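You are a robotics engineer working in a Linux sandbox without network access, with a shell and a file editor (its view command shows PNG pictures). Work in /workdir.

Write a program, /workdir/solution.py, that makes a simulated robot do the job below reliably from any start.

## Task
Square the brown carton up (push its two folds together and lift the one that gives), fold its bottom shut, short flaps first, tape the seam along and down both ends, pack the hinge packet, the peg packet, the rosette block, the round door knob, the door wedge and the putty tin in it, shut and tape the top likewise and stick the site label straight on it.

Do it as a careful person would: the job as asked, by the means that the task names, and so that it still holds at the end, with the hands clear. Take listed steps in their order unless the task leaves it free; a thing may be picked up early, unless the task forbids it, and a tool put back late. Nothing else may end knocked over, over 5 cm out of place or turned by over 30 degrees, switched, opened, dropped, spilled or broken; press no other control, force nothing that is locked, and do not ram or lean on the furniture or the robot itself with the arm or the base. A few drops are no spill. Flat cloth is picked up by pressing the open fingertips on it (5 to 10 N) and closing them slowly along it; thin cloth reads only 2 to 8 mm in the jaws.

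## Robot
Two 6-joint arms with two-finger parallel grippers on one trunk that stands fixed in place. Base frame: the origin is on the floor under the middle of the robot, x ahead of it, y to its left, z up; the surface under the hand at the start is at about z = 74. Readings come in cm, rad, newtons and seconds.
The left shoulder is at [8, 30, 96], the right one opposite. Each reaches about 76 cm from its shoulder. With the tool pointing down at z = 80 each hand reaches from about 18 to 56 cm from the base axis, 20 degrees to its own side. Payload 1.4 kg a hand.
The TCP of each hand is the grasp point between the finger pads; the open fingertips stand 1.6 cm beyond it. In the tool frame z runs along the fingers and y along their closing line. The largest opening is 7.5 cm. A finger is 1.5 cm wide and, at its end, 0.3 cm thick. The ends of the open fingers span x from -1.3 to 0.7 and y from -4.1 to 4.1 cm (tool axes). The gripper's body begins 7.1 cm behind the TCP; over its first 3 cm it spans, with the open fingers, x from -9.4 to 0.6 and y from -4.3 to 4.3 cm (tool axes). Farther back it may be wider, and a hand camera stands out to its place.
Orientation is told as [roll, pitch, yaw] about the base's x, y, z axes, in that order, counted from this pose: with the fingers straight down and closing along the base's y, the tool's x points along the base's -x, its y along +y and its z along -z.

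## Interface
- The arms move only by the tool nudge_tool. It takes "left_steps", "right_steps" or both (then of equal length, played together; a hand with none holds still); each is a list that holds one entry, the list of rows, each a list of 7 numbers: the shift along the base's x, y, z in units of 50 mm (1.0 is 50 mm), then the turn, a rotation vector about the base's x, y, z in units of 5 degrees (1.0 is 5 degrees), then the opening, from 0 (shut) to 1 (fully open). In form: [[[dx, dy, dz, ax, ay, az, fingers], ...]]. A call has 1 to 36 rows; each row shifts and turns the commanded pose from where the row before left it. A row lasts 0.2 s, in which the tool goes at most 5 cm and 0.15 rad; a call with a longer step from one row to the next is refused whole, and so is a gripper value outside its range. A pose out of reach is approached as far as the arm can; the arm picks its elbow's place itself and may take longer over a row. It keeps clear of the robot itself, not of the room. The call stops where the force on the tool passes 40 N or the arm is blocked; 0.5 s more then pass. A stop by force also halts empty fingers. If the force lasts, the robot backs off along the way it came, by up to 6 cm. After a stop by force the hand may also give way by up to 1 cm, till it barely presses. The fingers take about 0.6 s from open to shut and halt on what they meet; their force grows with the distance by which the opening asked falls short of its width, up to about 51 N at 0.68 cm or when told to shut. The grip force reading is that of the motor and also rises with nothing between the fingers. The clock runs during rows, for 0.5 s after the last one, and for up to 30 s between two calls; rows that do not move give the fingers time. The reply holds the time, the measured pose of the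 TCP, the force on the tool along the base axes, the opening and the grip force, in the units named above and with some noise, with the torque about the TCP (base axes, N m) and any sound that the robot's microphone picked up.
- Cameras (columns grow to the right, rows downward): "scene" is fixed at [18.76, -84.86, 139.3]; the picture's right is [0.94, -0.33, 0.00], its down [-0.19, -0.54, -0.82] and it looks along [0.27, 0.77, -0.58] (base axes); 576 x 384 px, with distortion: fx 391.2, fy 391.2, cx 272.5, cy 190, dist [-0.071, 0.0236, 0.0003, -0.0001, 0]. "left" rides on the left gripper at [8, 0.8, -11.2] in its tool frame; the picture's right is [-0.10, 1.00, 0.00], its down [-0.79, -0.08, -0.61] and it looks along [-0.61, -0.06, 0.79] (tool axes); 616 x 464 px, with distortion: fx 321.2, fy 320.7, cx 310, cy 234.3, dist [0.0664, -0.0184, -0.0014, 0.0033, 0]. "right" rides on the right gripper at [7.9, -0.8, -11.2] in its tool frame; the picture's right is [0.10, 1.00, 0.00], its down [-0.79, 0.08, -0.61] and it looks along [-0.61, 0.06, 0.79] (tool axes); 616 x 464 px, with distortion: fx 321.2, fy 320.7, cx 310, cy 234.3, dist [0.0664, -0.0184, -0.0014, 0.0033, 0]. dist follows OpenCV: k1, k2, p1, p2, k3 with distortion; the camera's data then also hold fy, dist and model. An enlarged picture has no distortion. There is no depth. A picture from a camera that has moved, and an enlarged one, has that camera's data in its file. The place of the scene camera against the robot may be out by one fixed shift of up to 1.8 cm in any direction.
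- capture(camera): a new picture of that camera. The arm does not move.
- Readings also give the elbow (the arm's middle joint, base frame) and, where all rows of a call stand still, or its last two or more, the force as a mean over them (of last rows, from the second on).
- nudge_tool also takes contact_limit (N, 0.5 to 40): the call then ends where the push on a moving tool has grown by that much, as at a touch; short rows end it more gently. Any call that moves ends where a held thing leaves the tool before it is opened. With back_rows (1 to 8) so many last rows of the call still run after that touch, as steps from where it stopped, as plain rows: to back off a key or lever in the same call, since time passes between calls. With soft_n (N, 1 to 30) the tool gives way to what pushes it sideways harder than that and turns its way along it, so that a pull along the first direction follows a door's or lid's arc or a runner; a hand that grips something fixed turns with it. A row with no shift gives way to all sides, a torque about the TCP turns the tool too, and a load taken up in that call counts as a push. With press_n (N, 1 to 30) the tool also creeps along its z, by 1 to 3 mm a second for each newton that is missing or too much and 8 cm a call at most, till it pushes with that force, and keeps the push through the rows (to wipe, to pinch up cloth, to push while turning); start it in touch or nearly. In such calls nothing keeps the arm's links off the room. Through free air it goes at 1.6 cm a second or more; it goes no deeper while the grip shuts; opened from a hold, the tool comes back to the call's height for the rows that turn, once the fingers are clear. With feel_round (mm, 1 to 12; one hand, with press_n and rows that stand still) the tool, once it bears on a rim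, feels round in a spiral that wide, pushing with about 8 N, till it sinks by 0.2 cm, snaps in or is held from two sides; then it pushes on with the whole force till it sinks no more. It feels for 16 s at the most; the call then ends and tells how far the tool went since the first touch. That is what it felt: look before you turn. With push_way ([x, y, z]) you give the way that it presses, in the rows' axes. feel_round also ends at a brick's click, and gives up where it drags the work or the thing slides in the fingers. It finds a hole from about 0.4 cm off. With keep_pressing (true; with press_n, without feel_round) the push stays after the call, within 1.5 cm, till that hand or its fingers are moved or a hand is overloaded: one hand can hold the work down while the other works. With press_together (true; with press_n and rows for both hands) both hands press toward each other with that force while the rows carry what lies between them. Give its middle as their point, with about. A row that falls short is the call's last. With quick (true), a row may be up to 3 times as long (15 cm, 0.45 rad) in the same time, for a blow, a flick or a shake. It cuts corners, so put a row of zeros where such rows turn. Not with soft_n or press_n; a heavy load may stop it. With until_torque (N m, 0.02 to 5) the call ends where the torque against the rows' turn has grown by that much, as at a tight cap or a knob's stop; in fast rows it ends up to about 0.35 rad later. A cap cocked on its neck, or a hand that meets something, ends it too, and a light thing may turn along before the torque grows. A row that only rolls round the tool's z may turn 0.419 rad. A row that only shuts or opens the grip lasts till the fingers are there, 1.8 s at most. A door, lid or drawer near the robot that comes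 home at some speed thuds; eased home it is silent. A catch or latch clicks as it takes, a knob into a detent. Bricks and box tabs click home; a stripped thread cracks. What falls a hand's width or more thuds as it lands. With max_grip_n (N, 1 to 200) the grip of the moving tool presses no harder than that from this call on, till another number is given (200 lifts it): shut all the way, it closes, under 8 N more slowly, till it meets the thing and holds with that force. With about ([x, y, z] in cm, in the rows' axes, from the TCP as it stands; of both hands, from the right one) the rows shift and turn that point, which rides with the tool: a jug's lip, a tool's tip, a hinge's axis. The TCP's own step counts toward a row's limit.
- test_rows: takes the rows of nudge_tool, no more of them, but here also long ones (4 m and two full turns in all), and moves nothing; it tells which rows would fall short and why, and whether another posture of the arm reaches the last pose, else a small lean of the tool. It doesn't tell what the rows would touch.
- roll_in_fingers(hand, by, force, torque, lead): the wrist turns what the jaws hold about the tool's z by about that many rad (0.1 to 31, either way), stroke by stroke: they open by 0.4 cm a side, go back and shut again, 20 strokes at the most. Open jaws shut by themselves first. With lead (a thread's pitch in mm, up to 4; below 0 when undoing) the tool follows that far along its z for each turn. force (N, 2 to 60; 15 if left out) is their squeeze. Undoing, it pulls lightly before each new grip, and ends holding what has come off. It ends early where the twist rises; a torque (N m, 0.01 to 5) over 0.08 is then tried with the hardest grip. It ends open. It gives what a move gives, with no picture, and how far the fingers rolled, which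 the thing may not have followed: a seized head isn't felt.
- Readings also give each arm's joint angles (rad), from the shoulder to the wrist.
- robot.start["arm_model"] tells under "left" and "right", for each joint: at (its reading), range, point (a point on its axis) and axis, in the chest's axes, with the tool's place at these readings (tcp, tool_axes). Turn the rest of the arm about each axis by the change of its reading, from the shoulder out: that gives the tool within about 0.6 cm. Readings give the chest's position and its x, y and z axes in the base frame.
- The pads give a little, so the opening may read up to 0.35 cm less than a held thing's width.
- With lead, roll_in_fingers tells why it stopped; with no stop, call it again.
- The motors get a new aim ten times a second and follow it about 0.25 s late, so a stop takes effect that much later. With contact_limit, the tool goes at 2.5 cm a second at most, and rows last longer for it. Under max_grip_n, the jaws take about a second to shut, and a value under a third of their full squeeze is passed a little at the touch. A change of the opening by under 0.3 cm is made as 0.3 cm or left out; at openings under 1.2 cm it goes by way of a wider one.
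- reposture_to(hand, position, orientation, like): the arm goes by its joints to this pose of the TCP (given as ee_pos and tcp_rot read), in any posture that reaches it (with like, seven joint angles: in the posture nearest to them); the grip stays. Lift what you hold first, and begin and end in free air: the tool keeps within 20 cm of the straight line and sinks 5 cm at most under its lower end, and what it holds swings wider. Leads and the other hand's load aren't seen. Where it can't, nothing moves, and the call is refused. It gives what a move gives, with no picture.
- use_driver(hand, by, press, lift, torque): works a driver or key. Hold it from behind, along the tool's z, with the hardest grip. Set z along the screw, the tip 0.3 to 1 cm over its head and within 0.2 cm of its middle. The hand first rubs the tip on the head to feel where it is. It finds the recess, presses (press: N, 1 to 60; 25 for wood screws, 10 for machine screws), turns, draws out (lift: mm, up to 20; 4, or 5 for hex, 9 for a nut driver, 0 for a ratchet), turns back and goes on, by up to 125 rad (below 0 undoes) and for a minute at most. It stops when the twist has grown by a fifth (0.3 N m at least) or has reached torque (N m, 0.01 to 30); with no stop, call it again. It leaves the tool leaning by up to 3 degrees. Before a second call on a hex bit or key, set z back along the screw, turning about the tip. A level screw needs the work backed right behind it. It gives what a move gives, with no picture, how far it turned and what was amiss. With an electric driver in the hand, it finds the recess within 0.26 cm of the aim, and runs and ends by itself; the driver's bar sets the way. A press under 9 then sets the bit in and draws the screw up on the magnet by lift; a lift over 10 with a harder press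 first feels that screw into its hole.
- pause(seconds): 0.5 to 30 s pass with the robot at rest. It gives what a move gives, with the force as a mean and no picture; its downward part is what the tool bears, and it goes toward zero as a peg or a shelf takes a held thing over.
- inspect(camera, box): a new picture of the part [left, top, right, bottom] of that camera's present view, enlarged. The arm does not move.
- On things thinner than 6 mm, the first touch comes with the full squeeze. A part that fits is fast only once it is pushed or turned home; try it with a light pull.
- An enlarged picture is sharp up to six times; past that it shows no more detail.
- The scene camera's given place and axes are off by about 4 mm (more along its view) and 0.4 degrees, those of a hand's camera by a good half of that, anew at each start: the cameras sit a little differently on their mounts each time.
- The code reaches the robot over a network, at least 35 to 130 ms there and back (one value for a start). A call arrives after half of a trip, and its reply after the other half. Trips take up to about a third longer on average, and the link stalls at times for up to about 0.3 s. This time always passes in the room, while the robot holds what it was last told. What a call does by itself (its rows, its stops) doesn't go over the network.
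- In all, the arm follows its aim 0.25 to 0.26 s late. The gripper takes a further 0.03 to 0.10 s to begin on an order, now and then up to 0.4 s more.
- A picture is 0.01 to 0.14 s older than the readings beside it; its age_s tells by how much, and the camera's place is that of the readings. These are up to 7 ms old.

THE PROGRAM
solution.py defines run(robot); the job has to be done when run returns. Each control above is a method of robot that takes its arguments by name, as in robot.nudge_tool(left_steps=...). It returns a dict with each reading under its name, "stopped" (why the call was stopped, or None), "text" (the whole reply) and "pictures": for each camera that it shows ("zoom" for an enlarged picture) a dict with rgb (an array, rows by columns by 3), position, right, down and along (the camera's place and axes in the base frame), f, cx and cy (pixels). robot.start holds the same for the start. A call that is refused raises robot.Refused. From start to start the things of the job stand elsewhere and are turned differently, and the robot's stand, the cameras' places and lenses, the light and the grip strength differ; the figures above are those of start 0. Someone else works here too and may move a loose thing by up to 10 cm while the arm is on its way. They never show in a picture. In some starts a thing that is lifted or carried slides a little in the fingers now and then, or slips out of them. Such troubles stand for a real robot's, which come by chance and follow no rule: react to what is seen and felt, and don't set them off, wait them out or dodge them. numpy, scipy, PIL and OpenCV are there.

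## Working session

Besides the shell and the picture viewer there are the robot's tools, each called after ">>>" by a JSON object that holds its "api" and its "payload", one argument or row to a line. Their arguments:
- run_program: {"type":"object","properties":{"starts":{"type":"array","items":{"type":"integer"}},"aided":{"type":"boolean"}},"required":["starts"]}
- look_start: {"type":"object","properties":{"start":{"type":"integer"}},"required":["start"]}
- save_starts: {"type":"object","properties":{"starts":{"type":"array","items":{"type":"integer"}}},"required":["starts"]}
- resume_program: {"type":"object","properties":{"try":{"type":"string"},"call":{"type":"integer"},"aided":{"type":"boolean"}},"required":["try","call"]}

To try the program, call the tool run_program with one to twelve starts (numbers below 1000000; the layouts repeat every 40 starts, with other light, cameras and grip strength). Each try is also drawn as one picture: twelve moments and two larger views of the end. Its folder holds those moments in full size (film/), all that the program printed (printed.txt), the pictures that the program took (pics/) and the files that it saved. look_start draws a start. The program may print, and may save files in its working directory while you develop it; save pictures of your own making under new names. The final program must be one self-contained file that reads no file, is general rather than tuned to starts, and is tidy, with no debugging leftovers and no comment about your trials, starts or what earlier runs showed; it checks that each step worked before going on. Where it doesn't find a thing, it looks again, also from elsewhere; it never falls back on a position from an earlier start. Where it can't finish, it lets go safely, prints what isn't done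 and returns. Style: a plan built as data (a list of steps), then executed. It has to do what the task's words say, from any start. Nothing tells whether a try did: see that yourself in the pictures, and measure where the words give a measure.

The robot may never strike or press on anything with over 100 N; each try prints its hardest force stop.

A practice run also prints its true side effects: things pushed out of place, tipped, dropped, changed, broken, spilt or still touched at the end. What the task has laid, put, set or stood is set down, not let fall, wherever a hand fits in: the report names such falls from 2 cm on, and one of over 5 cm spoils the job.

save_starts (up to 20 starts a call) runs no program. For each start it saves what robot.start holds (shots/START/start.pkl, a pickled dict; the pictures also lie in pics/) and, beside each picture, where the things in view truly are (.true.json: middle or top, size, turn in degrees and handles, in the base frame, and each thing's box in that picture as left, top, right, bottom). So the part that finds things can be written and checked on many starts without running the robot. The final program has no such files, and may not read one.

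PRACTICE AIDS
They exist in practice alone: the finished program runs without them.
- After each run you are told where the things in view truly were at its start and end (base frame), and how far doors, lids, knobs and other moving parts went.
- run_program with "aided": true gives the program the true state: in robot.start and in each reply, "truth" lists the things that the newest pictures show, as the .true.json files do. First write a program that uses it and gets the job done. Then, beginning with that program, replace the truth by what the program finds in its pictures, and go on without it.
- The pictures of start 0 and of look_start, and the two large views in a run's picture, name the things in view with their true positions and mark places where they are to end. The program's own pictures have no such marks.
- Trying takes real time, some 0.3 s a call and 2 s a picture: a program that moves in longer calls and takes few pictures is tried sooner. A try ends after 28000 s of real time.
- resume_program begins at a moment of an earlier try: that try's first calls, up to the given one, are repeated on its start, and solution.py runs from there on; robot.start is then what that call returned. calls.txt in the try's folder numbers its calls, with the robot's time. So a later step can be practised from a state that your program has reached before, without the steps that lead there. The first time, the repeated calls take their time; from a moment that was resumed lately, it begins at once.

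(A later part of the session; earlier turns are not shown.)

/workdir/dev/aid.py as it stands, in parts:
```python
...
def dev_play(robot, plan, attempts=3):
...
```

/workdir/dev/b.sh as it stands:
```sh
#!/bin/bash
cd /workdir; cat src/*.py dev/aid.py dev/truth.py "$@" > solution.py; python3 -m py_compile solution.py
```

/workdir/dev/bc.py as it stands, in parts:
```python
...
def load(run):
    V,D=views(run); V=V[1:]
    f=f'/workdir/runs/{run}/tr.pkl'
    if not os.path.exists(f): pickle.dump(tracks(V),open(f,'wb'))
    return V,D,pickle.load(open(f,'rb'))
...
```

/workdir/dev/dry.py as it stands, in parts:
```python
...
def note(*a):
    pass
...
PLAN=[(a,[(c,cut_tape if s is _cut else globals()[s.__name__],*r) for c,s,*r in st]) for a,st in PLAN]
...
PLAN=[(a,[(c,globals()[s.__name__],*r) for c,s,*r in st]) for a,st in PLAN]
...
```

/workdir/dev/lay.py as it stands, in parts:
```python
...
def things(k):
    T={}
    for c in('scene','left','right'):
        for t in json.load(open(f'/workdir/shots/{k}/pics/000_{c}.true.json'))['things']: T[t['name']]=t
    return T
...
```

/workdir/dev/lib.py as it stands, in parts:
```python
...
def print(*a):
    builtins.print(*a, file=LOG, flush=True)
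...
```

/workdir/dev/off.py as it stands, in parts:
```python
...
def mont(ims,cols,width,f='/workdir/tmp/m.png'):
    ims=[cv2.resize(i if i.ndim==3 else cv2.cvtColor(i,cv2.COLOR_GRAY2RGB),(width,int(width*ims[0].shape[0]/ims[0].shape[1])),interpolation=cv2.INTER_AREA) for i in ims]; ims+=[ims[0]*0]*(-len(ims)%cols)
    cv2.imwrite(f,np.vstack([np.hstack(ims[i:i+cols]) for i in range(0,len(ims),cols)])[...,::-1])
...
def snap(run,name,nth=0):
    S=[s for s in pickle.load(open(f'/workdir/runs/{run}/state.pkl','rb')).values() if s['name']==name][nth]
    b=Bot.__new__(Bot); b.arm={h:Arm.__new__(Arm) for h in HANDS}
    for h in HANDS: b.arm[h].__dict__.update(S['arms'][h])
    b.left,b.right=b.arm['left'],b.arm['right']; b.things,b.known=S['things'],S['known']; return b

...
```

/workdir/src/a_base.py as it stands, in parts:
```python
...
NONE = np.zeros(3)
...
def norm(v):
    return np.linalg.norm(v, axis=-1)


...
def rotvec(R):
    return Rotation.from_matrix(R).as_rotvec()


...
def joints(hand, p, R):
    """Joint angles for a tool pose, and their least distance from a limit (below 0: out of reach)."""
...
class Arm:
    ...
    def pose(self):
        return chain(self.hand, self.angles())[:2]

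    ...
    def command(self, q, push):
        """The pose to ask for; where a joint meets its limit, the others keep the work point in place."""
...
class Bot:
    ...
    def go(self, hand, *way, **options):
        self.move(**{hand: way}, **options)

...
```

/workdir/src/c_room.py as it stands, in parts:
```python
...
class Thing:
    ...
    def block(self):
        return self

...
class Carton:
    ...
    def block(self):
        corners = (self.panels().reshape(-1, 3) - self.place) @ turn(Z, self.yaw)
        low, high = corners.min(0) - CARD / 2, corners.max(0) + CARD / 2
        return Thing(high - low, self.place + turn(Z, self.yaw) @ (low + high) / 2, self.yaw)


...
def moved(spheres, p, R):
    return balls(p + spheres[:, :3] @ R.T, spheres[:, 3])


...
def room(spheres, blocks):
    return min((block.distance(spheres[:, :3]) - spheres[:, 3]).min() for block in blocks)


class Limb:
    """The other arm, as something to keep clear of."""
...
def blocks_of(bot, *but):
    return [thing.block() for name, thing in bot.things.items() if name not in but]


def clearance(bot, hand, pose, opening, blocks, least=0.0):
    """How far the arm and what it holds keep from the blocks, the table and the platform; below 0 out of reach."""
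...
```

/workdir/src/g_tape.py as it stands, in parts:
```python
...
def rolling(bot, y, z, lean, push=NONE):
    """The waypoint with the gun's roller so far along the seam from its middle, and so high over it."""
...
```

```bash
cd /workdir; for s in 101_start18 101_start16; do sed -n '/return_gun t=/,/take_label t=/p' runs/$s/log.txt | cut -c1-190; done; grep -A12 "== .* fetch_gun" runs/101_start13/log.txt | tail -16 | cut -c1-260; python3 - <<'E'
import pickle,sys,types
sys.path.insert(0,'dev')
from off import *
S=pickle.load(open('runs/101_start13/state.pkl','rb'))
t=max(S); print(S[t]['truth']['blue tape gun'])
E
```

```text
== 53 return_gun t=1442.9 call=653 cpu=2
   seen feeder [ 51.9 -35.1] 24 m=0.20[ 0.41  0.81 76.06] | err [-0.3  0.1] -0
   <before> t=1454 tips [ 45.3 -38.4  81.9] op 3.15 [ 51.3 -35.6  81.5] yaw 24.14 tilt 0 [81.4, 81.6] [7.6, 11.4, 0.0] 
   <under> t=1458 tips [ 48.1 -36.9  83.5] op 3.15 [ 51.5 -35.5  82.5] yaw 24.14 tilt 0 [81.5, 83.4] [7.6, 11.4, 0.0] 
   <pinched> t=1460 tips [ 47.3 -37.1  81.9] op 0.0 [ 51.6 -35.5  82.3] yaw 24.14 tilt 2 [81.5, 83.2] [7.6, 11.4, 0.0] 
   seen feeder [ 51.2 -35.4] 25 m=0.13[ 0.32  0.93 62.38] | err [-1.2 -0.2] -0
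   <before> t=1476 tips [ 44.3 -38.6  81.1] op 3.88 [ 51.5 -35.6  81.5] yaw 25.14 tilt 0 [81.5, 81.6] [7.6, 11.4, 0.0] 
   <under> t=1480 tips [ 47.4 -37.5  83.7] op 3.88 [ 51.6 -35.6  82.1] yaw 25.14 tilt 6 [81.5, 82.8] [7.6, 11.4, 0.0] 
   <pinched> t=1483 tips [ 46.6 -37.7  82.1] op 0.0 [ 51.4 -35.6  82.3] yaw 25.14 tilt 1 [81.5, 83.1] [7.6, 11.4, 0.0] 
FAILED in 54 take_label t=1486 call=690 Trouble('the label is not in the fingers')  | take_label:2136
== 53 return_gun t=1188.6 call=535 cpu=2
   seen feeder [ 46.5 -41.7] -13 m=0.10[ 0.43  0.64 64.65] | err [-0.5  0.1] -0
   <before> t=1200 tips [ 39.5 -40.4  81.7] op 3.24 [ 46.  -41.6  81.5] yaw -12.12 tilt 0 [81.4, 81.6] [7.6, 11.4, 0.0] 
   <under> t=1204 tips [ 42.1 -40.8  83. ] op 3.24 [ 46.  -41.7  81.9] yaw -12.12 tilt 0 [81.5, 82.4] [7.6, 11.4, 0.0] 
   <pinched> t=1208 tips [ 41.6 -40.7  82.1] op 0.02 [ 46.1 -41.7  82.3] yaw -12.12 tilt 0 [81.5, 83.1] [7.6, 11.4, 0.0] 
   <off> t=1213 tips [ 45.3 -41.7  95.8] op 0.02 [ 48.4 -42.4  93.2] yaw -13.12 tilt 39 [89.9, 96.5] [7.6, 11.4, 0.0] 
== 54 take_label t=1213.1 call=554 cpu=1
   !! t=519 heard: rip, rip, rip || 
   <roll> t=519  centre err [0.3 0.1 0.5] rot [-0.  2.  0.] roller [ 0.3 -0.9  0.8] P [-3.  0. -4.] xy=[41.4 -5.2] yaw=4 skew=-1 up=[96 96 90 90] lo=[0 0 0 0]
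--
== 38 fetch_gun t=962.1 call=419 cpu=1
   !! t=968 stopped in row 26 (left hand): the force on the tool passed its limit at 40 N (the readings are from after the stop); the commanded pose is now the measured one || stopped in row 26 (left hand): the force on the tool passed its limit at 40 N (the r
FAILED in 39 lay_tape t=968 call=420 Trouble('the gun has slipped from the fingers')  | lose:302 < send:293 < send:2402 < move:327 < travel:832 < lay_tape:1799
[fail] t=968 l p=[40.2  4.8 85.8] dp=[0. 0. 0.] dR=[0. 0. 0.] P=[0. 0. 0.] op=5.42 q=[ 27  26 105  27  55 -54] lag=[0 0 0 0 0 0]
[fail] t=968 r p=[ 39.6 -30.1 110.3] dp=[0. 0. 0.] dR=[0. 0. 0.] P=[0. 0. 0.] op=0.0 q=[  4 -41 145 -11 103  15] lag=[0 0 0 0 0 0]
   seen gun [ 42.7 -42.1] 86 m=-0.07[ 0.21  0.39 67.61] | err [3.2 1.6] -3
   seen gun [ 42.3 -41.7] 89 m=-0.13[  0.15   0.33 159.97] | err [2.9 2.1] -0
FAILED in -1 recover t=1087 call=479 Trouble('the gun is not found')  | require:38 < recover:2255
[fail] t=1087 l p=[25.2 41.3 98.5] dp=[-0.6  0.4 -0.4] dR=[ 0.  2. -1.] P=[ 1.  -2.2  3.9] op=7.45 q=[-26 -14 116  65  90 -22] lag=[ 2 -2  0 -1  0  3]
[fail] t=1087 r p=[ 25.5 -41.1  99.1] dp=[-0.4 -0.2  0.2] dR=[-1.  2.  0.] P=[ 1.3  0.1 -2.8] op=7.45 q=[-25 -14 114  67  91 -20] lag=[ 0 -2  2 -3 -1  1]
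   seen gun [ 41.9 -42.8] 94 m=-0.07[ 0.24  0.39 63.11] | err [2.4 0.9] 4
   seen gun [ 42.4 -41.9] 89 m=-0.08[  0.18   0.39 155.59] | err [2.9 1.9] -1
FAILED in -1 recover t=1215 call=537 Trouble('the gun is not found')  | require:38 < recover:2255
{'name': 'blue tape gun', 'centre': [40.1, -44.3, 80.6], 'size': [30.7, 12.5, 5.8], 'yaw': 89.0, 'tilt': 90, 'foot_top_z': [73.2, 88.1], 'handles': [[39.9, -53.4, 83.1]]}
```

```bash
cd /workdir; cat dev/dry.py; cat dev/d.sh; cat dev/off.py; cat dev/x3.py; cat dev/ed.py
```

```text
"""dry run: python3 dev/dry.py exp.py layouts... -> reach margins and gaps per step"""
import sys,glob,pickle,json,os,numpy as np
os.makedirs('/workdir/tmp/dry',exist_ok=True); exp=os.path.abspath(sys.argv[1]); os.chdir('/workdir/tmp/dry')
W=[]
def DRY(b,hand,p,R=None,opening=None):
    if hand is None:
        if W:
            m=min(W,key=lambda w:w[0]); g=min(W,key=lambda w:w[1]); c=min(W,key=lambda w:w[2][0]); out=[]
            if m[0]<-.005: out.append(f'margin {m[0]:.2f} {m[3][0]} {m[4].round()} q={np.degrees(m[5]).round()} L{m[6]}')
            if g[1]<0.5: out.append(f'arms {g[1]:.1f} L{g[6]}')
            if c[2][0]<0.7: out.append(f'{c[2][1]} {c[2][0]:.1f} {c[3][0]} {c[4].round()} L{c[6]}')
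            if out: print(f'  {K} {p}:',' | '.join(out))
        W.clear(); b.known['target']=None; return
    q,mg=joints(hand,p,R); B=body(hand,q,7.5*opening); AT[hand]=B; o='left' if hand=='right' else 'right'
    H=np.vstack([B,moved(b.arm[hand].held,p,R)]); f=sys._getframe()
    while f.f_code.co_name in('DRY','solve','move','go','both'): f=f.f_back
    cl=[(room(B[:-3],[PLATFORM]),'platform')]+[(room(H,[t.block()]),n) for n,t in b.things.items() if n!='carton' and not (n==b.known.get('target'))]
    W.append((mg,gap(B,AT[o]) if o in AT else 9,min(cl),hand,p,q,f'{f.f_code.co_name}:{f.f_lineno-f.f_code.co_firstlineno}'+(f'<{f.f_back.f_code.co_name}' if f.f_code.co_name=='travel' else '')))
AT={}
exec(''.join(open(f).read() for f in sorted(glob.glob('/workdir/src/*.py'))+['/workdir/dev/aid.py','/workdir/dev/truth.py',exp]))
class Fake:
    Refused=Exception
    def __init__(s,k):
        s.start=pickle.load(open(f'/workdir/shots/{k}/start.pkl','rb')); s.r={k:v for k,v in s.start.items() if k!='pictures'}; s.r.update(text='',stopped=None); T={}
        for c in('scene','left','right'):
            for t in json.load(open(f'/workdir/shots/{k}/pics/000_{c}.true.json'))['things']: T[t['name']]=t
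        for d in sorted(glob.glob(f'/workdir/runs/*_start{k}/views.pkl'))[:1]:
            for v in pickle.load(open(d,'rb'))['views'][:22]: T.update({n:t for n,t in v['truth'].items() if n not in T})
        if 'label feeder' not in T:
            l=T['site label']; T['label feeder']=dict(l,name='label feeder',centre=vec(*l['centre'])+2.6*turn(Z,l['yaw']+90)@X)
        if 'blue tape gun' not in T: T['blue tape gun']=dict(name='blue tape gun',centre=[T['brown carton']['centre'][0]+3,T['brown carton']['centre'][1]-39,76.9],yaw=0,foot_top_z=[74])
        s.start['truth']=list(T.values()); s.pose={h:read_pose(s.r,h) for h in HANDS}
    def nudge_tool(s,**k):
        for h in HANDS:
            for row in k.get(h+'_steps',[[]])[0]:
                p,R=s.pose[h]; s.pose[h]=(p+5*vec(*row[:3]),spin(np.radians(5*vec(*row[3:6])))@R); s.r[h+'_opening']=max(row[6]*7.5,.27)
            s.r[h+'_ee_pos']=s.pose[h][0]; s.r[h+'_tcp_rot']=Rotation.from_matrix(s.pose[h][1]@DOWN).as_euler('xyz')
        s.r['t']+=.5+.2*max(len(k.get(h+'_steps',[[]])[0]) for h in HANDS); return dict(s.r)
    def pause(s,seconds): s.r['t']+=seconds; return dict(s.r)
_n=note
def note(*a):
    pass
def calibrate(b): to_posture(b,REST)
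def require(c,m,k=0):
    if not c and any(w in m for w in ('free way','no room','reach','drag')): print('  ',K,'REQ',m,sys._getframe(1).f_lineno,sys._getframe(3).f_code.co_name,sys._getframe(3).f_lineno)
def refit(b,*a,**k): b.known['last views']=[]; return True
def sight_roller(b): pass
def sight_label(b,e,s): return e,b.things['carton']
def taped(*a): return 1
_cut=cut_tape
def cut_tape(b):
    b.go('right',rolling(b,14.6,1.5,10),rolling(b,14.6,-3,10)); b.heard='snap'; _cut(b)
PLAN=[(a,[(c,cut_tape if s is _cut else globals()[s.__name__],*r) for c,s,*r in st]) for a,st in PLAN]
Arm.has_lost=lambda *a:False
def roller_at(b):
    box,(p,R)=b.things['carton'],b.right.aim; r=(p+R@b.right.point-box.centre)@box.axes-(WALL+CARD)*Z; b.heard='rip rip'
    return r+3*Y*(0<r[2]<2 and r[1]<-13)
def take_stock(bot):
    T=bot.robot.truth; c=T['brown carton']
    bot.things['carton']=Carton(vec(*c['centre'])+8.5*turn(Z,c['yaw'])@X,c['yaw']+90,-90,-88)
    for n in SIZES:
        t=true_thing(T,n)
        if t: bot.things[n]=t
    e=[25,36,35,23,23.5,24,28.5,18,31,35,25,29,21,24,23.5,24,29,21,21,23][K]; r={5:-51,2:-53,7:-50,9:-50}.get(K,-58)
    bot.known['edges']=(e,r,r+124); bot.known['work place']=vec(np.clip(e+11,39,45),0,TABLE)
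DevBot.look=lambda *a,**k:None
Arm.pose=lambda s:getattr(s,'aim',None) or chain(s.hand,s.angles())[:2]
Bot.settle=lambda *a:None
PLAN=[(a,[(c,globals()[s.__name__],*r) for c,s,*r in st]) for a,st in PLAN]
for K in (map(int,sys.argv[2:]) if sys.argv[2:] else range(20)):
    AT.clear(); W.clear(); f=Fake(K); run(f)
print('t',round(f.r['t']))
#!/bin/bash
cd /workdir; (python3 dev/dry.py dev/x2.py ${1:-0 1 2 3 4 5 6 7 8} > tmp/d1.txt 2>&1 & python3 dev/dry.py dev/x2.py ${2:-9 11 12 13 14 15 16 17 18} > tmp/d2.txt 2>&1; wait); cat tmp/d1.txt tmp/d2.txt | grep -E "^ +[0-9]+ |FAILED|Error" | cut -c1-170 | uniq | sort -k2,2 -s | awk '{c[$2]++; if (c[$2]<=18) print}' | head -${N:-70}
"""offline: from off import *  -> all of src + views(run)"""
import sys,glob,pickle,os,json,time,numpy as np
np.set_printoptions(precision=2,suppress=True,linewidth=170,legacy='1.25')
exec(''.join(open(f).read() for f in sorted(glob.glob('/workdir/src/*.py'))))
def note(*a): print(*a)
import types
SOL = sys.modules['sol'] = types.ModuleType('sol')
for _c in (Thing, Carton, Label): _c.__module__ = 'sol'; setattr(SOL, _c.__name__, _c)
def views(run,pick=lambda v:True):
    d=f'/workdir/runs/{run}'; D=pickle.load(open(d+'/views.pkl','rb'))
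    if not os.path.exists(d+'/sums.pkl'): pickle.dump({int(cv2.imread(f).sum()):f for f in glob.glob(d+'/pics/*.png')},open(d+'/sums.pkl','wb'))
    S=pickle.load(open(d+'/sums.pkl','rb')); out=[]
    for w in D['views']:
        v=View.__new__(View); v.__dict__.update(w)
        if not pick(v) or v.sum not in S: continue
        v.file=S[v.sum]; v.rgb=cv2.imread(v.file)[...,::-1].copy(); v.free=np.full(v.rgb.shape[:2],255,np.uint8)
        v.maps={}
        if v.camera in HANDS: cv2.fillPoly(v.free,[FINGER_OUTLINE],0)
        if hasattr(v,'table'): v.hide_arms()
        out.append(v)
    return out,D
def mont(ims,cols,width,f='/workdir/tmp/m.png'):
    ims=[cv2.resize(i if i.ndim==3 else cv2.cvtColor(i,cv2.COLOR_GRAY2RGB),(width,int(width*ims[0].shape[0]/ims[0].shape[1])),interpolation=cv2.INTER_AREA) for i in ims]; ims+=[ims[0]*0]*(-len(ims)%cols)
    cv2.imwrite(f,np.vstack([np.hstack(ims[i:i+cols]) for i in range(0,len(ims),cols)])[...,::-1])
def recal(run):
    """survey views of a run, calibrated afresh (cached)"""
    V,D=views(run); f=f'/workdir/runs/{run}/cal.pkl'; V=V[:22]
    if not os.path.exists(f):
        for v in V: v.eye,v.axes=v.given
        found,_=adjust(V[1:]); V[0].correct(None,found['scene'][1]); pickle.dump((found,[(v.eye,v.axes) for v in V]),open(f,'wb'))
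    found,P=pickle.load(open(f,'rb'))
    for v,p in zip(V,P): v.eye,v.axes=p; v.arms={h:(q+found[h][0],o) for h,(q,o) in v.arms.items()}
    return V,D
def poly(im,v,P,col=(0,255,0),k=1,closed=True):
    P=np.array(P); Q=np.vstack([np.linspace(a,b,12) for a,b in zip(P,np.roll(P,-1,0))][:None if closed else -1]); px=v.project(Q)*k+(k-1)/2
    for a,b in zip(px,px[1:]):
        if np.isfinite(a+b).all() and abs(a).max()<1e4: cv2.line(im,tuple((a*16).astype(int)),tuple((b*16).astype(int)),col,1,cv2.LINE_AA,4)
def drawblock(im,v,t,col=(0,255,0),k=1):
    C=lambda z:[t.centre+t.axes@(t.size/2*vec(a,b,z)) for a,b in((1,1),(1,-1),(-1,-1),(-1,1))]
    poly(im,v,C(1),col,k); poly(im,v,C(-1),col,k)
    for a,b in zip(C(1),C(-1)): poly(im,v,[a,b],col,k,False)
def snap(run,name,nth=0):
    S=[s for s in pickle.load(open(f'/workdir/runs/{run}/state.pkl','rb')).values() if s['name']==name][nth]
    b=Bot.__new__(Bot); b.arm={h:Arm.__new__(Arm) for h in HANDS}
    for h in HANDS: b.arm[h].__dict__.update(S['arms'][h])
    b.left,b.right=b.arm['left'],b.arm['right']; b.things,b.known=S['things'],S['known']; return b

def draw(v,things,col=(0,255,0),im=None):
    im=(v.rgb*np.where(v.free>0,1,.6)[...,None]).astype(np.uint8) if im is None else im
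    for t in things:
        pr=Probe(t); w,_,o=pr.weights(t,v,[]); P=v.project(pr.points(t)[:len(w)])
        for p,oo in zip(P[w>0],o[w>0]): cv2.circle(im,tuple((p*16).astype(int)),16,col if oo else (255,0,255),-1,cv2.LINE_AA,4)
    return im
def probe(bot):
    for k in range(3):
        fold_short_flaps(bot, 138, 30); spy(bot, 'rest'); bot.wait(5); bot.look('left'); bot.look('right'); spy(bot, 'rest')
def run(robot): dev_play(robot, [('x', [(always, probe)] * 35)], 1)
def sub(f,*pairs):
    f='/workdir/'+f if '/' in f else '/workdir/src/'+f; s=open(f).read()
    for a,b in zip(pairs[::2],pairs[1::2]):
        assert s.count(a)==1,(f,a,s.count(a)); s=s.replace(a,b)
    open(f,'w').write(s)
def redo(f,name,text):
    """replace a top-level def"""
    import re
    f='/workdir/'+f if '/' in f else '/workdir/src/'+f; s=open(f).read(); m=re.search(r'^(def|class) '+name+r'\b.*?(?=^\S|\Z)',s,re.S|re.M); assert m,name
    tail=s[m.end():]; open(f,'w').write(s[:m.start()]+text.strip('\n')+('\n\n\n' if tail else '\n')+tail)
```

```bash
cd /workdir; cat > tmp/r1.py <<'E'
_route=route
def route(bot,hand,end,opening,blocks):
    way=_route(bot,hand,end,opening,blocks); arm=bot.arm[hand]
    if arm.holds=='gun':
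        C=np.array([p+R@arm.load[1] for p,R,_ in way]); Q=np.array([joints(hand,p,R)[0] for p,R,_ in way])
        w=arm.way; arm.way=0*w; sag=[norm(arm.command(q,NONE)[0]-p) for q,(p,R,_) in zip(Q,way)]; arm.way=w
        e=bot.known['edges']; off=min((C[:,0]-e[0]).min(),(C[:,1]-e[1]).min())
        cl=min(clearance(bot,hand,(p,R),0,blocks) for p,R,_ in way)
        builtins.print(f"  {K} G{bot.known['tag'][:9]} n={len(way)} z={C[:,2].max():.0f} sag={max(sag):.1f}/{sag[-1]:.1f} on={off:.0f} cl={cl:.1f}")
    return way
def run(robot): dev_play(robot, PLAN)
E
(python3 dev/dry.py tmp/r1.py 0 1 2 3 4 5 6 7 8 > tmp/d1.txt 2>&1 & python3 dev/dry.py tmp/r1.py 9 11 12 13 14 15 16 17 18 > tmp/d2.txt 2>&1; wait); cat tmp/d1.txt tmp/d2.txt | grep " G" | awk '{k=$1; if(c[k]++<3 || $2=="Greturn_gu"){ $1=""; s[k]=s[k] " |" $0}} END{for(k in s) print k s[k]}' | sort -n | sed 's/Gpark_gun//; s/Glay_tape//; s/Glay_gun_b//; s/Greturn_gu//'
```

```text
0 |  n=16 z=92 sag=2.4/1.0 on=3 cl=3.1 |  n=11 z=109 sag=4.0/4.0 on=5 cl=2.9 |  n=15 z=112 sag=3.5/1.1 on=3 cl=3.1 |  n=16 z=92 sag=2.4/2.4 on=3 cl=5.5
1 |  n=16 z=92 sag=3.4/1.7 on=2 cl=3.7 |  n=16 z=109 sag=4.2/4.2 on=3 cl=2.9 |  n=17 z=111 sag=3.6/1.6 on=2 cl=3.2 |  n=16 z=92 sag=3.5/3.5 on=2 cl=3.7
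2 |  n=16 z=92 sag=3.5/1.7 on=3 cl=3.6 |  n=19 z=109 sag=4.2/4.2 on=3 cl=2.7 |  n=16 z=112 sag=3.9/1.6 on=3 cl=3.7 |  n=16 z=92 sag=3.6/3.6 on=3 cl=3.6
3 |  n=12 z=86 sag=3.5/2.2 on=6 cl=3.5 |  n=17 z=109 sag=4.0/4.0 on=6 cl=2.7 |  n=16 z=113 sag=3.7/2.1 on=6 cl=5.7 |  n=12 z=86 sag=3.6/3.6 on=8 cl=3.5
4 |  n=15 z=92 sag=2.5/1.2 on=1 cl=3.6 |  n=13 z=109 sag=4.0/4.0 on=4 cl=3.0 |  n=18 z=111 sag=3.4/1.3 on=1 cl=2.5 |  n=15 z=92 sag=2.5/2.5 on=1 cl=5.5
5 |  n=23 z=92 sag=2.6/1.1 on=4 cl=3.2 |  n=11 z=109 sag=4.0/4.0 on=5 cl=2.9 |  n=18 z=111 sag=3.3/1.2 on=4 cl=2.6 |  n=23 z=92 sag=2.6/2.6 on=4 cl=3.2
6 |  n=17 z=92 sag=3.4/1.3 on=2 cl=2.9 |  n=14 z=114 sag=4.0/4.0 on=4 cl=4.1 |  n=15 z=112 sag=3.6/1.2 on=2 cl=2.6 |  n=17 z=92 sag=3.4/3.4 on=2 cl=2.9
7 |  n=13 z=87 sag=2.0/1.8 on=7 cl=3.5 |  n=18 z=119 sag=4.1/3.9 on=9 cl=4.1 |  n=16 z=113 sag=3.7/2.1 on=7 cl=5.7 |  n=13 z=87 sag=2.0/2.0 on=10 cl=3.5
8 |  n=15 z=92 sag=3.4/1.4 on=2 cl=4.6 |  n=15 z=114 sag=4.1/4.1 on=3 cl=4.1 |  n=16 z=111 sag=3.6/1.3 on=2 cl=4.1 |  n=15 z=92 sag=3.5/3.5 on=2 cl=6.2
9 |  n=28 z=104 sag=3.6/1.5 on=7 cl=3.1 |  n=13 z=115 sag=4.2/4.2 on=9 cl=4.1 |  n=12 z=112 sag=3.9/1.4 on=7 cl=3.2 |  n=28 z=104 sag=3.7/3.7 on=7 cl=3.1
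11 |  n=14 z=86 sag=3.2/2.2 on=15 cl=2.9 |  n=15 z=109 sag=4.0/4.0 on=11 cl=2.5 |  n=16 z=113 sag=3.7/2.1 on=13 cl=5.4 |  n=14 z=86 sag=3.3/3.3 on=17 cl=2.9
12 |  n=18 z=92 sag=3.1/1.3 on=9 cl=3.0 |  n=15 z=109 sag=4.0/4.0 on=9 cl=4.1 |  n=13 z=110 sag=3.2/1.3 on=9 cl=3.8 |  n=18 z=92 sag=3.1/3.1 on=9 cl=3.0
13 |  n=24 z=98 sag=3.2/1.5 on=4 cl=6.2 |  n=16 z=109 sag=4.0/4.0 on=5 cl=4.1 |  n=15 z=111 sag=3.2/1.4 on=4 cl=4.0 |  n=24 z=98 sag=3.3/3.3 on=4 cl=5.0
14 |  n=13 z=86 sag=2.6/1.9 on=4 cl=4.0 |  n=16 z=109 sag=4.0/4.0 on=4 cl=3.2 |  n=15 z=113 sag=3.7/1.9 on=4 cl=5.5 |  n=13 z=86 sag=2.7/2.7 on=6 cl=4.0
15 |  n=17 z=92 sag=2.2/1.2 on=5 cl=5.4 |  n=13 z=109 sag=4.0/4.0 on=7 cl=3.2 |  n=19 z=111 sag=3.4/1.4 on=5 cl=2.6 |  n=17 z=92 sag=2.3/2.3 on=5 cl=3.0
16 |  n=20 z=92 sag=3.2/1.5 on=2 cl=3.1 |  n=11 z=109 sag=4.0/4.0 on=5 cl=3.4 |  n=18 z=111 sag=3.4/1.4 on=2 cl=3.0 |  n=20 z=92 sag=3.2/3.2 on=2 cl=3.1
17 |  n=14 z=86 sag=2.9/1.8 on=16 cl=4.2 |  n=17 z=119 sag=4.0/4.0 on=18 cl=4.1 |  n=15 z=113 sag=3.7/1.8 on=16 cl=5.8 |  n=14 z=86 sag=3.0/3.0 on=18 cl=4.2
18 |  n=16 z=92 sag=2.6/1.4 on=7 cl=5.1 |  n=18 z=109 sag=4.0/4.0 on=7 cl=2.9 |  n=17 z=112 sag=3.6/1.4 on=7 cl=3.8 |  n=16 z=92 sag=2.6/2.6 on=7 cl=5.1
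```

```bash
cd /workdir; cat > tmp/r2.py <<'E'
import sys; sys.path.insert(0,'dev')
from off import *
for run,nth in (('101_start13',-1),('101_start9',0),('101_start9',-1)):
    b=snap(run,'fetch_gun',nth); arm=b.right
    end=rolling(b,-16,4,8); blocks=blocks_of(b)+[Limb(b.left)]
    way=route(b,'right',end[:2],0,blocks); print(run,len(way), b.things['feeder'].centre, b.known['parking place'].centre, b.known['parking place'].yaw)
    arm.way=0*arm.way
    for p,R,_ in way[::2]:
        q=joints('right',p,R)[0]; S=moved(arm.held,p,R)
        print(p.round(),np.degrees(q).round(),'gun',(p+R@arm.load[1]).round(),'sag %.1f'%norm(arm.command(q,NONE)[0]-p),'left %.1f'%room(S,blocks[-1:]),'box %.1f'%room(S,[b.things['carton'].block()]),'feeder %.1f'%room(S,[b.things['feeder']]))
E
python3 tmp/r2.py; tail -5 runs/101_start13/lag.txt | cut -c1-200; grep "t=968" runs/101_start13/printed.txt runs/101_start13/calls.txt | cut -c1-300 | head; grep -n "^420 \|^420:" runs/101_start13/calls.txt | cut -c1-400
```

```text
101_start13 13 [ 46.28 -53.22  77.75] [ 27.59 -64.74  76.9 ] 22
[ 27. -67.  88.] [-66.  32.  86.  55.  91.  79.] gun [ 32. -61.  87.] sag 1.9 left 54.5 box 36.8 feeder 3.0
[ 34. -62.  93.] [-53.  18.  97.  44.  94.  67.] gun [ 37. -54.  90.] sag 2.2 left 44.7 box 27.4 feeder 4.6
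[ 39. -55.  97.] [-40.   5. 108.  32.  96.  56.] gun [ 39. -48.  93.] sag 2.7 left 34.6 box 17.7 feeder 6.2
[ 41. -47. 100.] [-27.  -8. 119.  21.  98.  44.] gun [ 40. -42.  95.] sag 3.3 left 27.9 box 11.1 feeder 8.5
[ 42. -40. 104.] [-14. -21. 130.   9. 101.  32.] gun [ 40. -36.  97.] sag 3.8 left 24.3 box 7.1 feeder 11.4
[ 40. -33. 107.] [ -1. -34. 141.  -2. 103.  20.] gun [ 39. -32.  99.] sag 4.3 left 22.1 box 5.0 feeder 14.8
[ 37. -27. 109.] [ 13. -48. 152. -14. 105.   8.] gun [ 38. -27. 101.] sag 4.6 left 20.4 box 4.1 feeder 18.7
101_start9 15 [ 62.44 -32.49  77.75] [ 35.73 -45.6   76.9 ] 30
[ 34. -51.  88.] [-45.  13. 114.  46.  90.  97.] gun [ 39. -45.  88.] sag 3.8 left 40.5 box 19.2 feeder 6.0
[ 39. -51.  94.] [-39.   6. 112.  39.  89.  84.] gun [ 42. -43.  93.] sag 4.4 left 34.3 box 14.6 feeder 10.4
[ 43. -48. 100.] [-34.   0. 110.  32.  88.  71.] gun [ 43. -41.  98.] sag 4.8 left 28.0 box 10.4 feeder 14.5
[ 45. -45. 107.] [-28.  -6. 108.  25.  87.  58.] gun [ 45. -39. 103.] sag 5.3 left 23.9 box 8.7 feeder 17.8
[ 46. -42. 115.] [-22. -13. 106.  18.  86.  45.] gun [ 46. -37. 108.] sag 5.8 left 22.2 box 9.8 feeder 20.9
[ 46. -38. 122.] [-17. -19. 104.  11.  85.  32.] gun [ 46. -35. 115.] sag 6.2 left 22.4 box 13.0 feeder 24.6
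[ 44. -32. 120.] [ -5. -27. 117.   4.  91.  20.] gun [ 44. -31. 112.] sag 6.4 left 21.1 box 7.7 feeder 21.1
[ 41. -28. 118.] [  6. -36. 129.  -4.  98.   8.] gun [ 41. -29. 109.] sag 6.3 left 21.5 box 4.0 feeder 18.9
101_start9 15 [ 62.44 -32.49  77.75] [ 35.73 -45.6   76.9 ] 30
[ 33. -51.  88.] [-47.  12. 116.  45.  89.  95.] gun [ 38. -45.  88.] sag 3.5 left 40.1 box 19.2 feeder 6.1
[ 38. -51.  93.] [-41.   6. 113.  38.  87.  82.] gun [ 41. -43.  92.] sag 3.9 left 34.3 box 15.5 feeder 10.1
[ 42. -49.  99.] [-35.   1. 111.  31.  86.  69.] gun [ 43. -42.  97.] sag 4.3 left 28.3 box 11.5 feeder 14.2
[ 46. -46. 106.] [-30.  -5. 108.  23.  84.  57.] gun [ 45. -40. 102.] sag 4.7 left 24.5 box 9.5 feeder 17.1
[ 47. -43. 114.] [-24. -10. 106.  16.  82.  44.] gun [ 46. -38. 108.] sag 5.0 left 22.9 box 10.2 feeder 20.1
[ 48. -39. 122.] [-19. -15. 103.   9.  81.  31.] gun [ 47. -36. 114.] sag 5.4 left 23.1 box 13.1 feeder 23.7
[ 46. -33. 120.] [ -8. -22. 115.   1.  86.  20.] gun [ 46. -32. 112.] sag 5.7 left 21.2 box 7.8 feeder 20.0
[ 44. -28. 118.] [  4. -30. 127.  -7.  92.   8.] gun [ 44. -28. 109.] sag 5.8 left 20.9 box 3.9 feeder 17.7
405 t=934.9 fold_long_flaps left dp=6.9 dR=13.7 [-0.4  4.9  1.6  6.6  3.2  0.3] [ 30.  25. 110.  29.  63. -52.] [-3.9, 0.5, 11.9] 
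407 t=939.3 fold_long_flaps left dp=9.0 dR=15.8 [ 0.   6.1  4.2  4.5  6.1 -0.2] [ 28.  32. 109.  29.  62. -52.] [-0.3, 2.1, 21.5] 
419 t=962.1 fetch_gun right dp=3.1 dR=4.0 [-0.4 -3.5 -0.5  1.8 -3.3 -0.5] [-74.  36.  80.  60.  87.  84.] [1.8, -0.3, -4.9] 
420 t=968.0 lay_tape right dp=5.1 dR=13.5 [ 8.6 -8.8  6.4 -9.7  3.  -8.1] [ 12. -50. 152. -22. 106.   7.] [-0.7, -0.1, -3.1] stopped in row 26 (left hand): the force on the tool passed 
422 t=970.0 recover right dp=5.3 dR=14.4 [  9.1  -9.    6.8 -10.7   3.1  -8.6] [ 12. -50. 152. -22. 106.   7.] [-0.4, 1.4, -2.3] 
420:420 968.0 s nudge_tool
```

```bash
cd /workdir; grep "lay_tape right" runs/101_start9/lag.txt | cut -c1-220 | head -12; echo; grep -h "lay_tape right\|lay_gun_by right\|cut_tape right" runs/10[01]_start{4,5,10,16,18,19,41,46}/lag.txt 2>/dev/null | awk '{split($5,a,"="); if (a[2]>4.3) print}' | cut -c1-160 | head -12; grep -h "blocked" runs/10[01]*/log.txt | cut -c1-150 | head
```

```text
140 t=288.0 lay_tape right dp=6.2 dR=13.6 [ -0.5  -2.1  -0.1 -11.5   0.4  -1.2] [  6. -38. 129. -14.  97.  10.] [0.0, -0.8, -3.4] stopped in row 26 (right hand): the arm was blocked; the com
141 t=289.7 lay_tape right dp=4.7 dR=9.5 [-0.2 -2.5 -0.4 -6.6  0.7 -1.3] [  6. -38. 129. -14.  97.  10.] [-0.2, -0.1, -2.0] stopped in row 3 (right hand): the arm was blocked; the comm
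142 t=291.4 lay_tape right dp=5.9 dR=11.9 [-0.4 -2.4 -0.8 -8.7  0.4 -0.5] [  6. -38. 129. -14.  97.  10.] [0.2, -0.6, -3.0] stopped in row 3 (right hand): the arm was blocked; the comm
183 t=376.5 lay_tape right dp=4.5 dR=9.9 [ 1.  -2.6 -0.3 -5.9  1.4 -3. ] [ -5. -28. 127. -22.  77.   8.] [0.8, 0.4, -2.4] stopped in row 26 (right hand): the arm was blocked; the com
184 t=378.2 lay_tape right dp=5.5 dR=11.7 [ 0.1 -2.1 -0.6 -8.5  1.  -1.5] [ -5. -28. 127. -22.  77.   8.] [-1.1, -0.6, -1.4] stopped in row 3 (right hand): the arm was blocked; the comm
185 t=379.8 lay_tape right dp=5.5 dR=10.9 [ 0.1 -2.4 -1.  -7.3  0.5 -0.8] [ -5. -28. 127. -22.  77.   8.] [-0.8, -0.5, -2.5] stopped in row 3 (right hand): the arm was blocked; the comm
226 t=464.3 lay_tape right dp=5.7 dR=11.8 [ 0.6 -2.8 -0.2 -8.7  1.3 -1.3] [  1. -30. 127. -21.  86.  10.] [-1.0, -0.9, -2.6] stopped in row 26 (right hand): the arm was blocked; the com
227 t=465.7 lay_tape right dp=3.8 dR=8.0 [ 0.3 -2.  -0.  -5.7  0.9 -1.6] [  1. -30. 127. -21.  86.  10.] [1.7, 0.0, -1.8] 
228 t=466.7 lay_tape right dp=3.6 dR=7.8 [ 0.3 -2.1  0.4 -5.8  1.1 -1.5] [  3. -31. 129. -22.  88.  10.] [2.7, -0.8, -2.1] 
229 t=467.6 lay_tape right dp=4.0 dR=6.7 [ 0.5 -2.1 -1.6 -2.7  1.3 -1.5] [  3. -32. 127. -19.  89.   9.] [1.6, -1.1, -5.0] 
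231 t=469.6 lay_tape right dp=3.3 dR=8.1 [ 0.6 -0.1  0.2 -7.9  1.3 -1.5] [  5. -25. 152. -50.  91.   9.] [-0.8, -1.7, -1.8] 
232 t=470.6 lay_tape right dp=4.6 dR=8.0 [ 0.3 -2.1 -1.9 -3.9  0.9 -1.6] [  5. -27. 149. -48.  91.   9.] [1.1, -1.1, -5.2] 

179 t=322.1 lay_tape right dp=5.1 dR=9.5 [ 1.1 -0.5 -2.4 -6.7  1.2 -0.7] [  8. -45. 132.  -4. 101.   6.] [-1.0, -0.8, -5.1] 
182 t=325.3 lay_tape right dp=6.0 dR=11.3 [-0.4 -2.2 -2.4 -6.6 -1.   0.6] [  9. -48. 157. -31. 102.   8.] [-0.5, 0.1, -6.9] 
183 t=326.3 lay_tape right dp=4.7 dR=8.2 [-0.4 -1.6 -2.5 -4.2 -0.7 -0.6] [  8. -45. 157. -28. 101.   6.] [-2.1, 1.2, -6.5] 
184 t=330.4 lay_tape right dp=5.0 dR=8.5 [ 0.9 -1.6 -2.8 -4.2  0.7 -1. ] [ 13. -48. 143. -14. 106.   6.] [0.6, 2.3, -6.8] 
185 t=333.4 lay_tape right dp=4.8 dR=8.5 [ 1.  -0.6 -2.9 -5.9  1.6 -1.6] [ 34. -36. 131. -13. 127.  -2.] [-1.9, -1.1, -5.2] 
243 t=464.9 lay_tape right dp=4.4 dR=7.8 [ 0.5 -0.8 -2.2 -4.9  0.3 -0.8] [  9. -33. 154. -37.  99.   6.] [-3.1, 0.6, -5.3] 
244 t=468.9 lay_tape right dp=5.4 dR=8.7 [ 0.1 -2.  -3.1 -3.7 -0.4 -0.4] [ 13. -38. 141. -21. 103.   6.] [0.7, 1.0, -6.9] 
245 t=471.9 lay_tape right dp=5.3 dR=9.1 [ 0.7 -0.3 -3.3 -6.1  1.4 -1.7] [ 31. -29. 129. -18. 122.  -2.] [-2.3, -1.2, -7.3] 
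246 t=472.9 lay_tape right dp=4.6 dR=7.4 [ 0.8 -1.3 -3.1 -3.6  0.8 -1.2] [ 31. -31. 128. -15. 122.  -2.] [0.1, -1.2, -5.7] 
255 t=496.9 cut_tape right dp=4.7 dR=7.1 [ 0.6 -2.5 -3.1 -1.6  0.  -0.2] [ 59.   3. 103. -23. 150.  10.] [-0.3, -0.7, -6.1] 
480 t=955.0 lay_tape right dp=4.9 dR=8.9 [ 1.  -1.6 -3.  -4.1  1.   0.5] [ 16. -52. 152. -18. 113.   8.] [-0.6, -1.4, -5.5] 
485 t=963.2 lay_tape right dp=4.4 dR=7.1 [ 0.3 -1.8 -3.1 -2.4  0.  -0.5] [ 21. -45. 161. -34. 117.   7.] [0.6, 0.8, -6.5] 
   !! t=868 stopped in row 7 (right hand): the arm was blocked; the commanded pose is now the measured one || stopped in row 7 (right hand): the arm w
   !! t=870 stopped in row 4 (right hand): the arm was blocked; the commanded pose is now the measured one || stopped in row 4 (right hand): the arm w
   !! t=872 stopped in row 4 (right hand): the arm was blocked; the commanded pose is now the measured one || stopped in row 4 (right hand): the arm w
   !! t=866 stopped in row 7 (right hand): the arm was blocked; the commanded pose is now the measured one || stopped in row 7 (right hand): the arm w
   !! t=288 stopped in row 26 (right hand): the arm was blocked; the commanded pose is now the measured one || stopped in row 26 (right hand): the arm
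   !! t=290 stopped in row 3 (right hand): the arm was blocked; the commanded pose is now the measured one || stopped in row 3 (right hand): the arm w
   !! t=291 stopped in row 3 (right hand): the arm was blocked; the commanded pose is now the measured one || stopped in row 3 (right hand): the arm w
   !! t=376 stopped in row 26 (right hand): the arm was blocked; the commanded pose is now the measured one || stopped in row 26 (right hand): the arm
   !! t=378 stopped in row 3 (right hand): the arm was blocked; the commanded pose is now the measured one || stopped in row 3 (right hand): the arm w
   !! t=380 stopped in row 3 (right hand): the arm was blocked; the commanded pose is now the measured one || stopped in row 3 (right hand): the arm w
```

```bash
cd /workdir; sed -n '/fetch_gun t=/,$p' runs/101_start9/log.txt | grep -v "^   seen" | cut -c1-330 | head -24; ls runs/101_start9/pics | grep scene; python3 - <<'E'
import sys; sys.path.insert(0,'dev')
from off import *
fs=sorted(glob.glob('runs/101_start9/pics/*scene*.png'))
mont([cv2.imread(f)[...,::-1] for f in fs[:4]],2,576)
E
```

```text
== 12 fetch_gun t=281.6 call=139 cpu=1
   !! t=288 stopped in row 26 (right hand): the arm was blocked; the commanded pose is now the measured one || stopped in row 26 (right hand): the arm was blocked; the commanded pose is now the measured one
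   !! t=290 stopped in row 3 (right hand): the arm was blocked; the commanded pose is now the measured one || stopped in row 3 (right hand): the arm was blocked; the commanded pose is now the measured one
   !! t=291 stopped in row 3 (right hand): the arm was blocked; the commanded pose is now the measured one || stopped in row 3 (right hand): the arm was blocked; the commanded pose is now the measured one
FAILED in 13 lay_tape t=291 call=142 Trouble('a move was stopped')  | send:294 < send:2402 < move:327 < travel:832 < lay_tape:1799
[fail] t=291 l p=[44.   4.6 94.4] dp=[0. 0. 0.] dR=[0. 0. 0.] P=[0. 0. 0.] op=5.38 q=[ 25  26  85  46  54 -55] lag=[0 0 0 0 0 0]
[fail] t=291 r p=[ 41.4 -27.6 116.6] dp=[0. 0. 0.] dR=[0. 0. 0.] P=[ 0.4  0.7 -4.4] op=2.18 q=[  7 -35 129  -2  98   8] lag=[0 0 0 0 0 0]
   <over> t=305  centre err [ 0.4  0.2 -0.5] rot [-1.  4.  0.]
   <laid>  off [0.6 0.3 0. ] yaw -0.08 tilt 0
== -1 recover t=321.5 call=156 cpu=2
   <pinch> t=331 xy=[42.6 -4. ] yaw=1 skew=-1 up=[95 96 38 39] lo=[0 0 0 0] op 0.31 0.31
   <48> t=333 xy=[43.9 -4.4] yaw=2 skew=1 up=[95 96 49 49] lo=[0 0 0 0] op 0.28 0.28
   <near> t=334 xy=[44.  -4.5] yaw=2 skew=2 up=[95 96 61 50] lo=[0 0 0 0] op 0.28 0.28
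   <trap> t=336 xy=[43.6 -4.7] yaw=1 skew=0 up=[95 96 63 57] lo=[0 0 0 0] op 0.28 0.31
   <out> t=338 xy=[42.6 -3.6] yaw=3 skew=-2 up=[95 96 70 64] lo=[0 0 0 0] op 1.12 0.28
   <straddle> t=343 xy=[42.6 -3.6] yaw=3 skew=-2 up=[95 96 74 67] lo=[0 0 0 0] op 7.5 0.34
   height [-0.49  9.27  1.3 ] 0.34
   <right out> t=346 xy=[42.2 -6.1] yaw=6 skew=-2 up=[95 96 85 66] lo=[0 0 0 0] DZ=0.4 TILT=4 op 7.48 0.81
== 9 fold_long_flaps t=350.2 call=171 cpu=1
   <taken> t=369  centre err [0.2 0.2 0. ] rot [ 0. -1.  0.]
== 12 fetch_gun t=370.1 call=182 cpu=1
   !! t=376 stopped in row 26 (right hand): the arm was blocked; the commanded pose is now the measured one || stopped in row 26 (right hand): the arm was blocked; the commanded pose is now the measured one
   !! t=378 stopped in row 3 (right hand): the arm was blocked; the commanded pose is now the measured one || stopped in row 3 (right hand): the arm was blocked; the commanded pose is now the measured one
   !! t=380 stopped in row 3 (right hand): the arm was blocked; the commanded pose is now the measured one || stopped in row 3 (right hand): the arm was blocked; the commanded pose is now the measured one
000_scene.json
000_scene.png
171_scene.json
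171_scene.png
218_scene.json
218_scene.png
327_scene.json
327_scene.png
332_scene.json
332_scene.png
365_scene.json
365_scene.png
```

View /workdir/tmp/m.png

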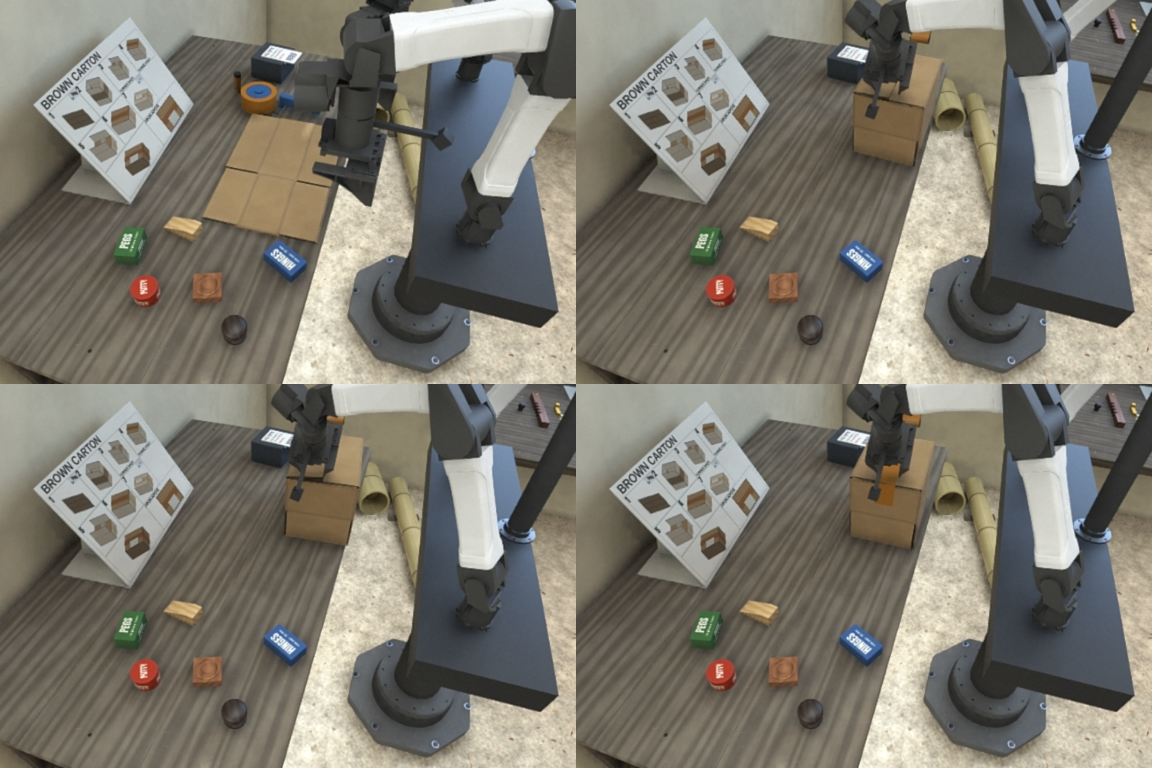

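```bash
cd /workdir; cat > dev/x3.py <<'E'
def gaps(bot, tag):
    a = bot.right; p, R = a.sent; r = bot.robot.reply
    note(tag, 'p', a.pose()[0].round(1), 'gap', (p - a.read_at[0]).round(1), '%.1f' % norm(p - a.read_at[0]), 'dR %.1f' % np.degrees(norm(rotvec(R @ a.read_at[1].T))),
         np.degrees(joints('right', p, R)[0] - joints('right', *a.read_at)[0]).round(1), 'bias', np.degrees(a.bias).round(1), 'err', (a.pose()[0] - a.aim[0]).round(1), r['right_contact_force'])
def probe(bot):
    way = route(bot, 'right', rolling(bot, -16, 4, 8)[:2], 0, blocks_of(bot) + [Limb(bot.left)])
    with suppress(Trouble):
        for k in range(0, len(way), 2):
            bot.go('right', *way[k:k + 2], step=4.5, turn_step=0.14); gaps(bot, k)
            bot.go('right', (), rest=4); gaps(bot, ' rest')
        for z in (3, 5, 7):
            bot.go('right', rolling(bot, -16, z, 8), step=1); gaps(bot, z)
            bot.go('right', (), rest=6); gaps(bot, ' rest')
def run(robot): dev_play(robot, [('x', [(always, probe)] * 14)], 1)
E
dev/b.sh dev/x3.py; grep "^139 " runs/101_start9/calls.txt
```

```text
139 281.6 s nudge_tool
```

>>> {"api": "resume_program", "payload": {
  "try": "101_start9",
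  "call": 139,
  "aided": true
}}

```text
start 9: the program ran to its end; ended at 331 s after 27 calls; force stops 0; side effects: none; picture: runs/102_start9/film.png
truly, at the start (base frame, cm): brown carton middle [49.5, 22.0, 74.2], turned -88.0 degrees; hinge packet middle [40.8, 40.5, 75.4], turned -28.0 degrees; brown carton inside top [45.1, 21.8, 82.8], turned -88.0 degrees; peg packet middle [73.4, 47.2, 75.7], turned -77.0 degrees; rosette block middle [53.8, 51.0, 75.2], turned -68.0 degrees; round door knob middle [45.4, 58.0, 75.9], turned 170.0 degrees; door wedge middle [65.3, 38.6, 75.5], turned -10.0 degrees; putty tin middle [64.9, 55.9, 75.7], turned -59.0 degrees; site label middle [63.0, -31.9, 81.5], turned -97.0 degrees; brown carton back bottom flap middle [40.8, 4.7, 75.2], turned to 0.0 degrees (shut 90.0, open 0.0); brown carton right bottom flap middle [41.3, 1.2, 74.5], turned to -0.0 degrees (shut 90.0, open 0.0); brown carton left bottom flap middle [40.4, 25.2, 74.9], turned to 0.0 degrees (shut 90.0, open 0.0); brown carton back wall middle [50.2, 5.0, 75.2], turned to 178.0 degrees (shut 90.0, open 0.0); brown carton front bottom flap middle [40.2, 21.6, 74.2], turned to 0.0 degrees (shut 90.0, open 0.0); brown carton left wall middle [49.4, 25.5, 74.9], turned to 2.0 degrees (shut 90.0, open 0.0); brown carton back top flap middle [59.6, 5.4, 75.2], turned to 0.0 degrees (shut 90.0, open 0.0)
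truly, at the end (base frame, cm): brown carton middle [35.3, -3.8, 87.6], turned -92.0 degrees; hinge packet middle [40.8, 40.5, 75.4], turned -28.0 degrees; peg packet middle [73.4, 47.2, 75.7], turned -77.0 degrees; rosette block middle [53.8, 51.0, 75.2], turned -68.0 degrees; round door knob middle [45.4, 58.0, 75.9], turned 170.0 degrees; door wedge middle [65.3, 38.6, 75.5], turned -10.0 degrees; putty tin middle [64.9, 55.9, 75.7], turned -59.0 degrees; site label middle [63.0, -31.9, 81.5], turned -97.0 degrees; blue tape gun middle [38.3, -45.0, 76.9], turned 31.0 degrees; brown carton right wall middle [43.5, -16.7, 87.6], turned to 87.7 degrees (shut 90.0, open 0.0); brown carton right bottom flap middle [43.8, -12.4, 91.8], turned to 96.4 degrees (shut 90.0, open 0.0); brown carton right top flap middle [43.5, -16.7, 78.7], turned to -0.0 degrees (shut 90.0, open 0.0); brown carton front bottom flap middle [38.8, -4.0, 95.3], turned to 53.5 degrees (shut 90.0, open 0.0); brown carton left wall middle [44.5, 7.6, 87.6], turned to 87.7 degrees (shut 90.0, open 0.0); brown carton back bottom flap middle [49.2, -5.1, 95.3], turned to 53.4 degrees (shut 90.0, open 0.0); brown carton left bottom flap middle [44.2, 3.4, 91.9], turned to 95.3 degrees (shut 90.0, open 0.0)
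truly, parts that move: brown carton back bottom flap turns from 90 (shut) to 0 (open) degrees: 0 at the start, -2.8 to 90.3 on the way, 53.4 at the end; brown carton right bottom flap turns from 90 (shut) to 0 (open) degrees: -0 at the start, -1.4 to 165.5 on the way, 96.4 at the end; brown carton left bottom flap turns from 90 (shut) to 0 (open) degrees: 0 at the start, 0 to 163.1 on the way, 95.3 at the end; brown carton back wall turns from 90 (shut) to 0 (open) degrees: 178 at the start, 45 to 178 on the way, 92.3 at the end; brown carton front bottom flap turns from 90 (shut) to 0 (open) degrees: 0 at the start, -0.2 to 90.4 on the way, 53.5 at the end; brown carton left wall turns from 90 (shut) to 0 (open) degrees: 2 at the start, 2 to 135 on the way, 87.7 at the end; brown carton back top flap turns from 90 (shut) to 0 (open) degrees: 0 at the start, -1.1 to 1.7 on the way, -0.1 at the end; brown carton left top flap turns from 90 (shut) to 0 (open) degrees: 0 at the start, 0 to 0 on the way, 0 at the end
```

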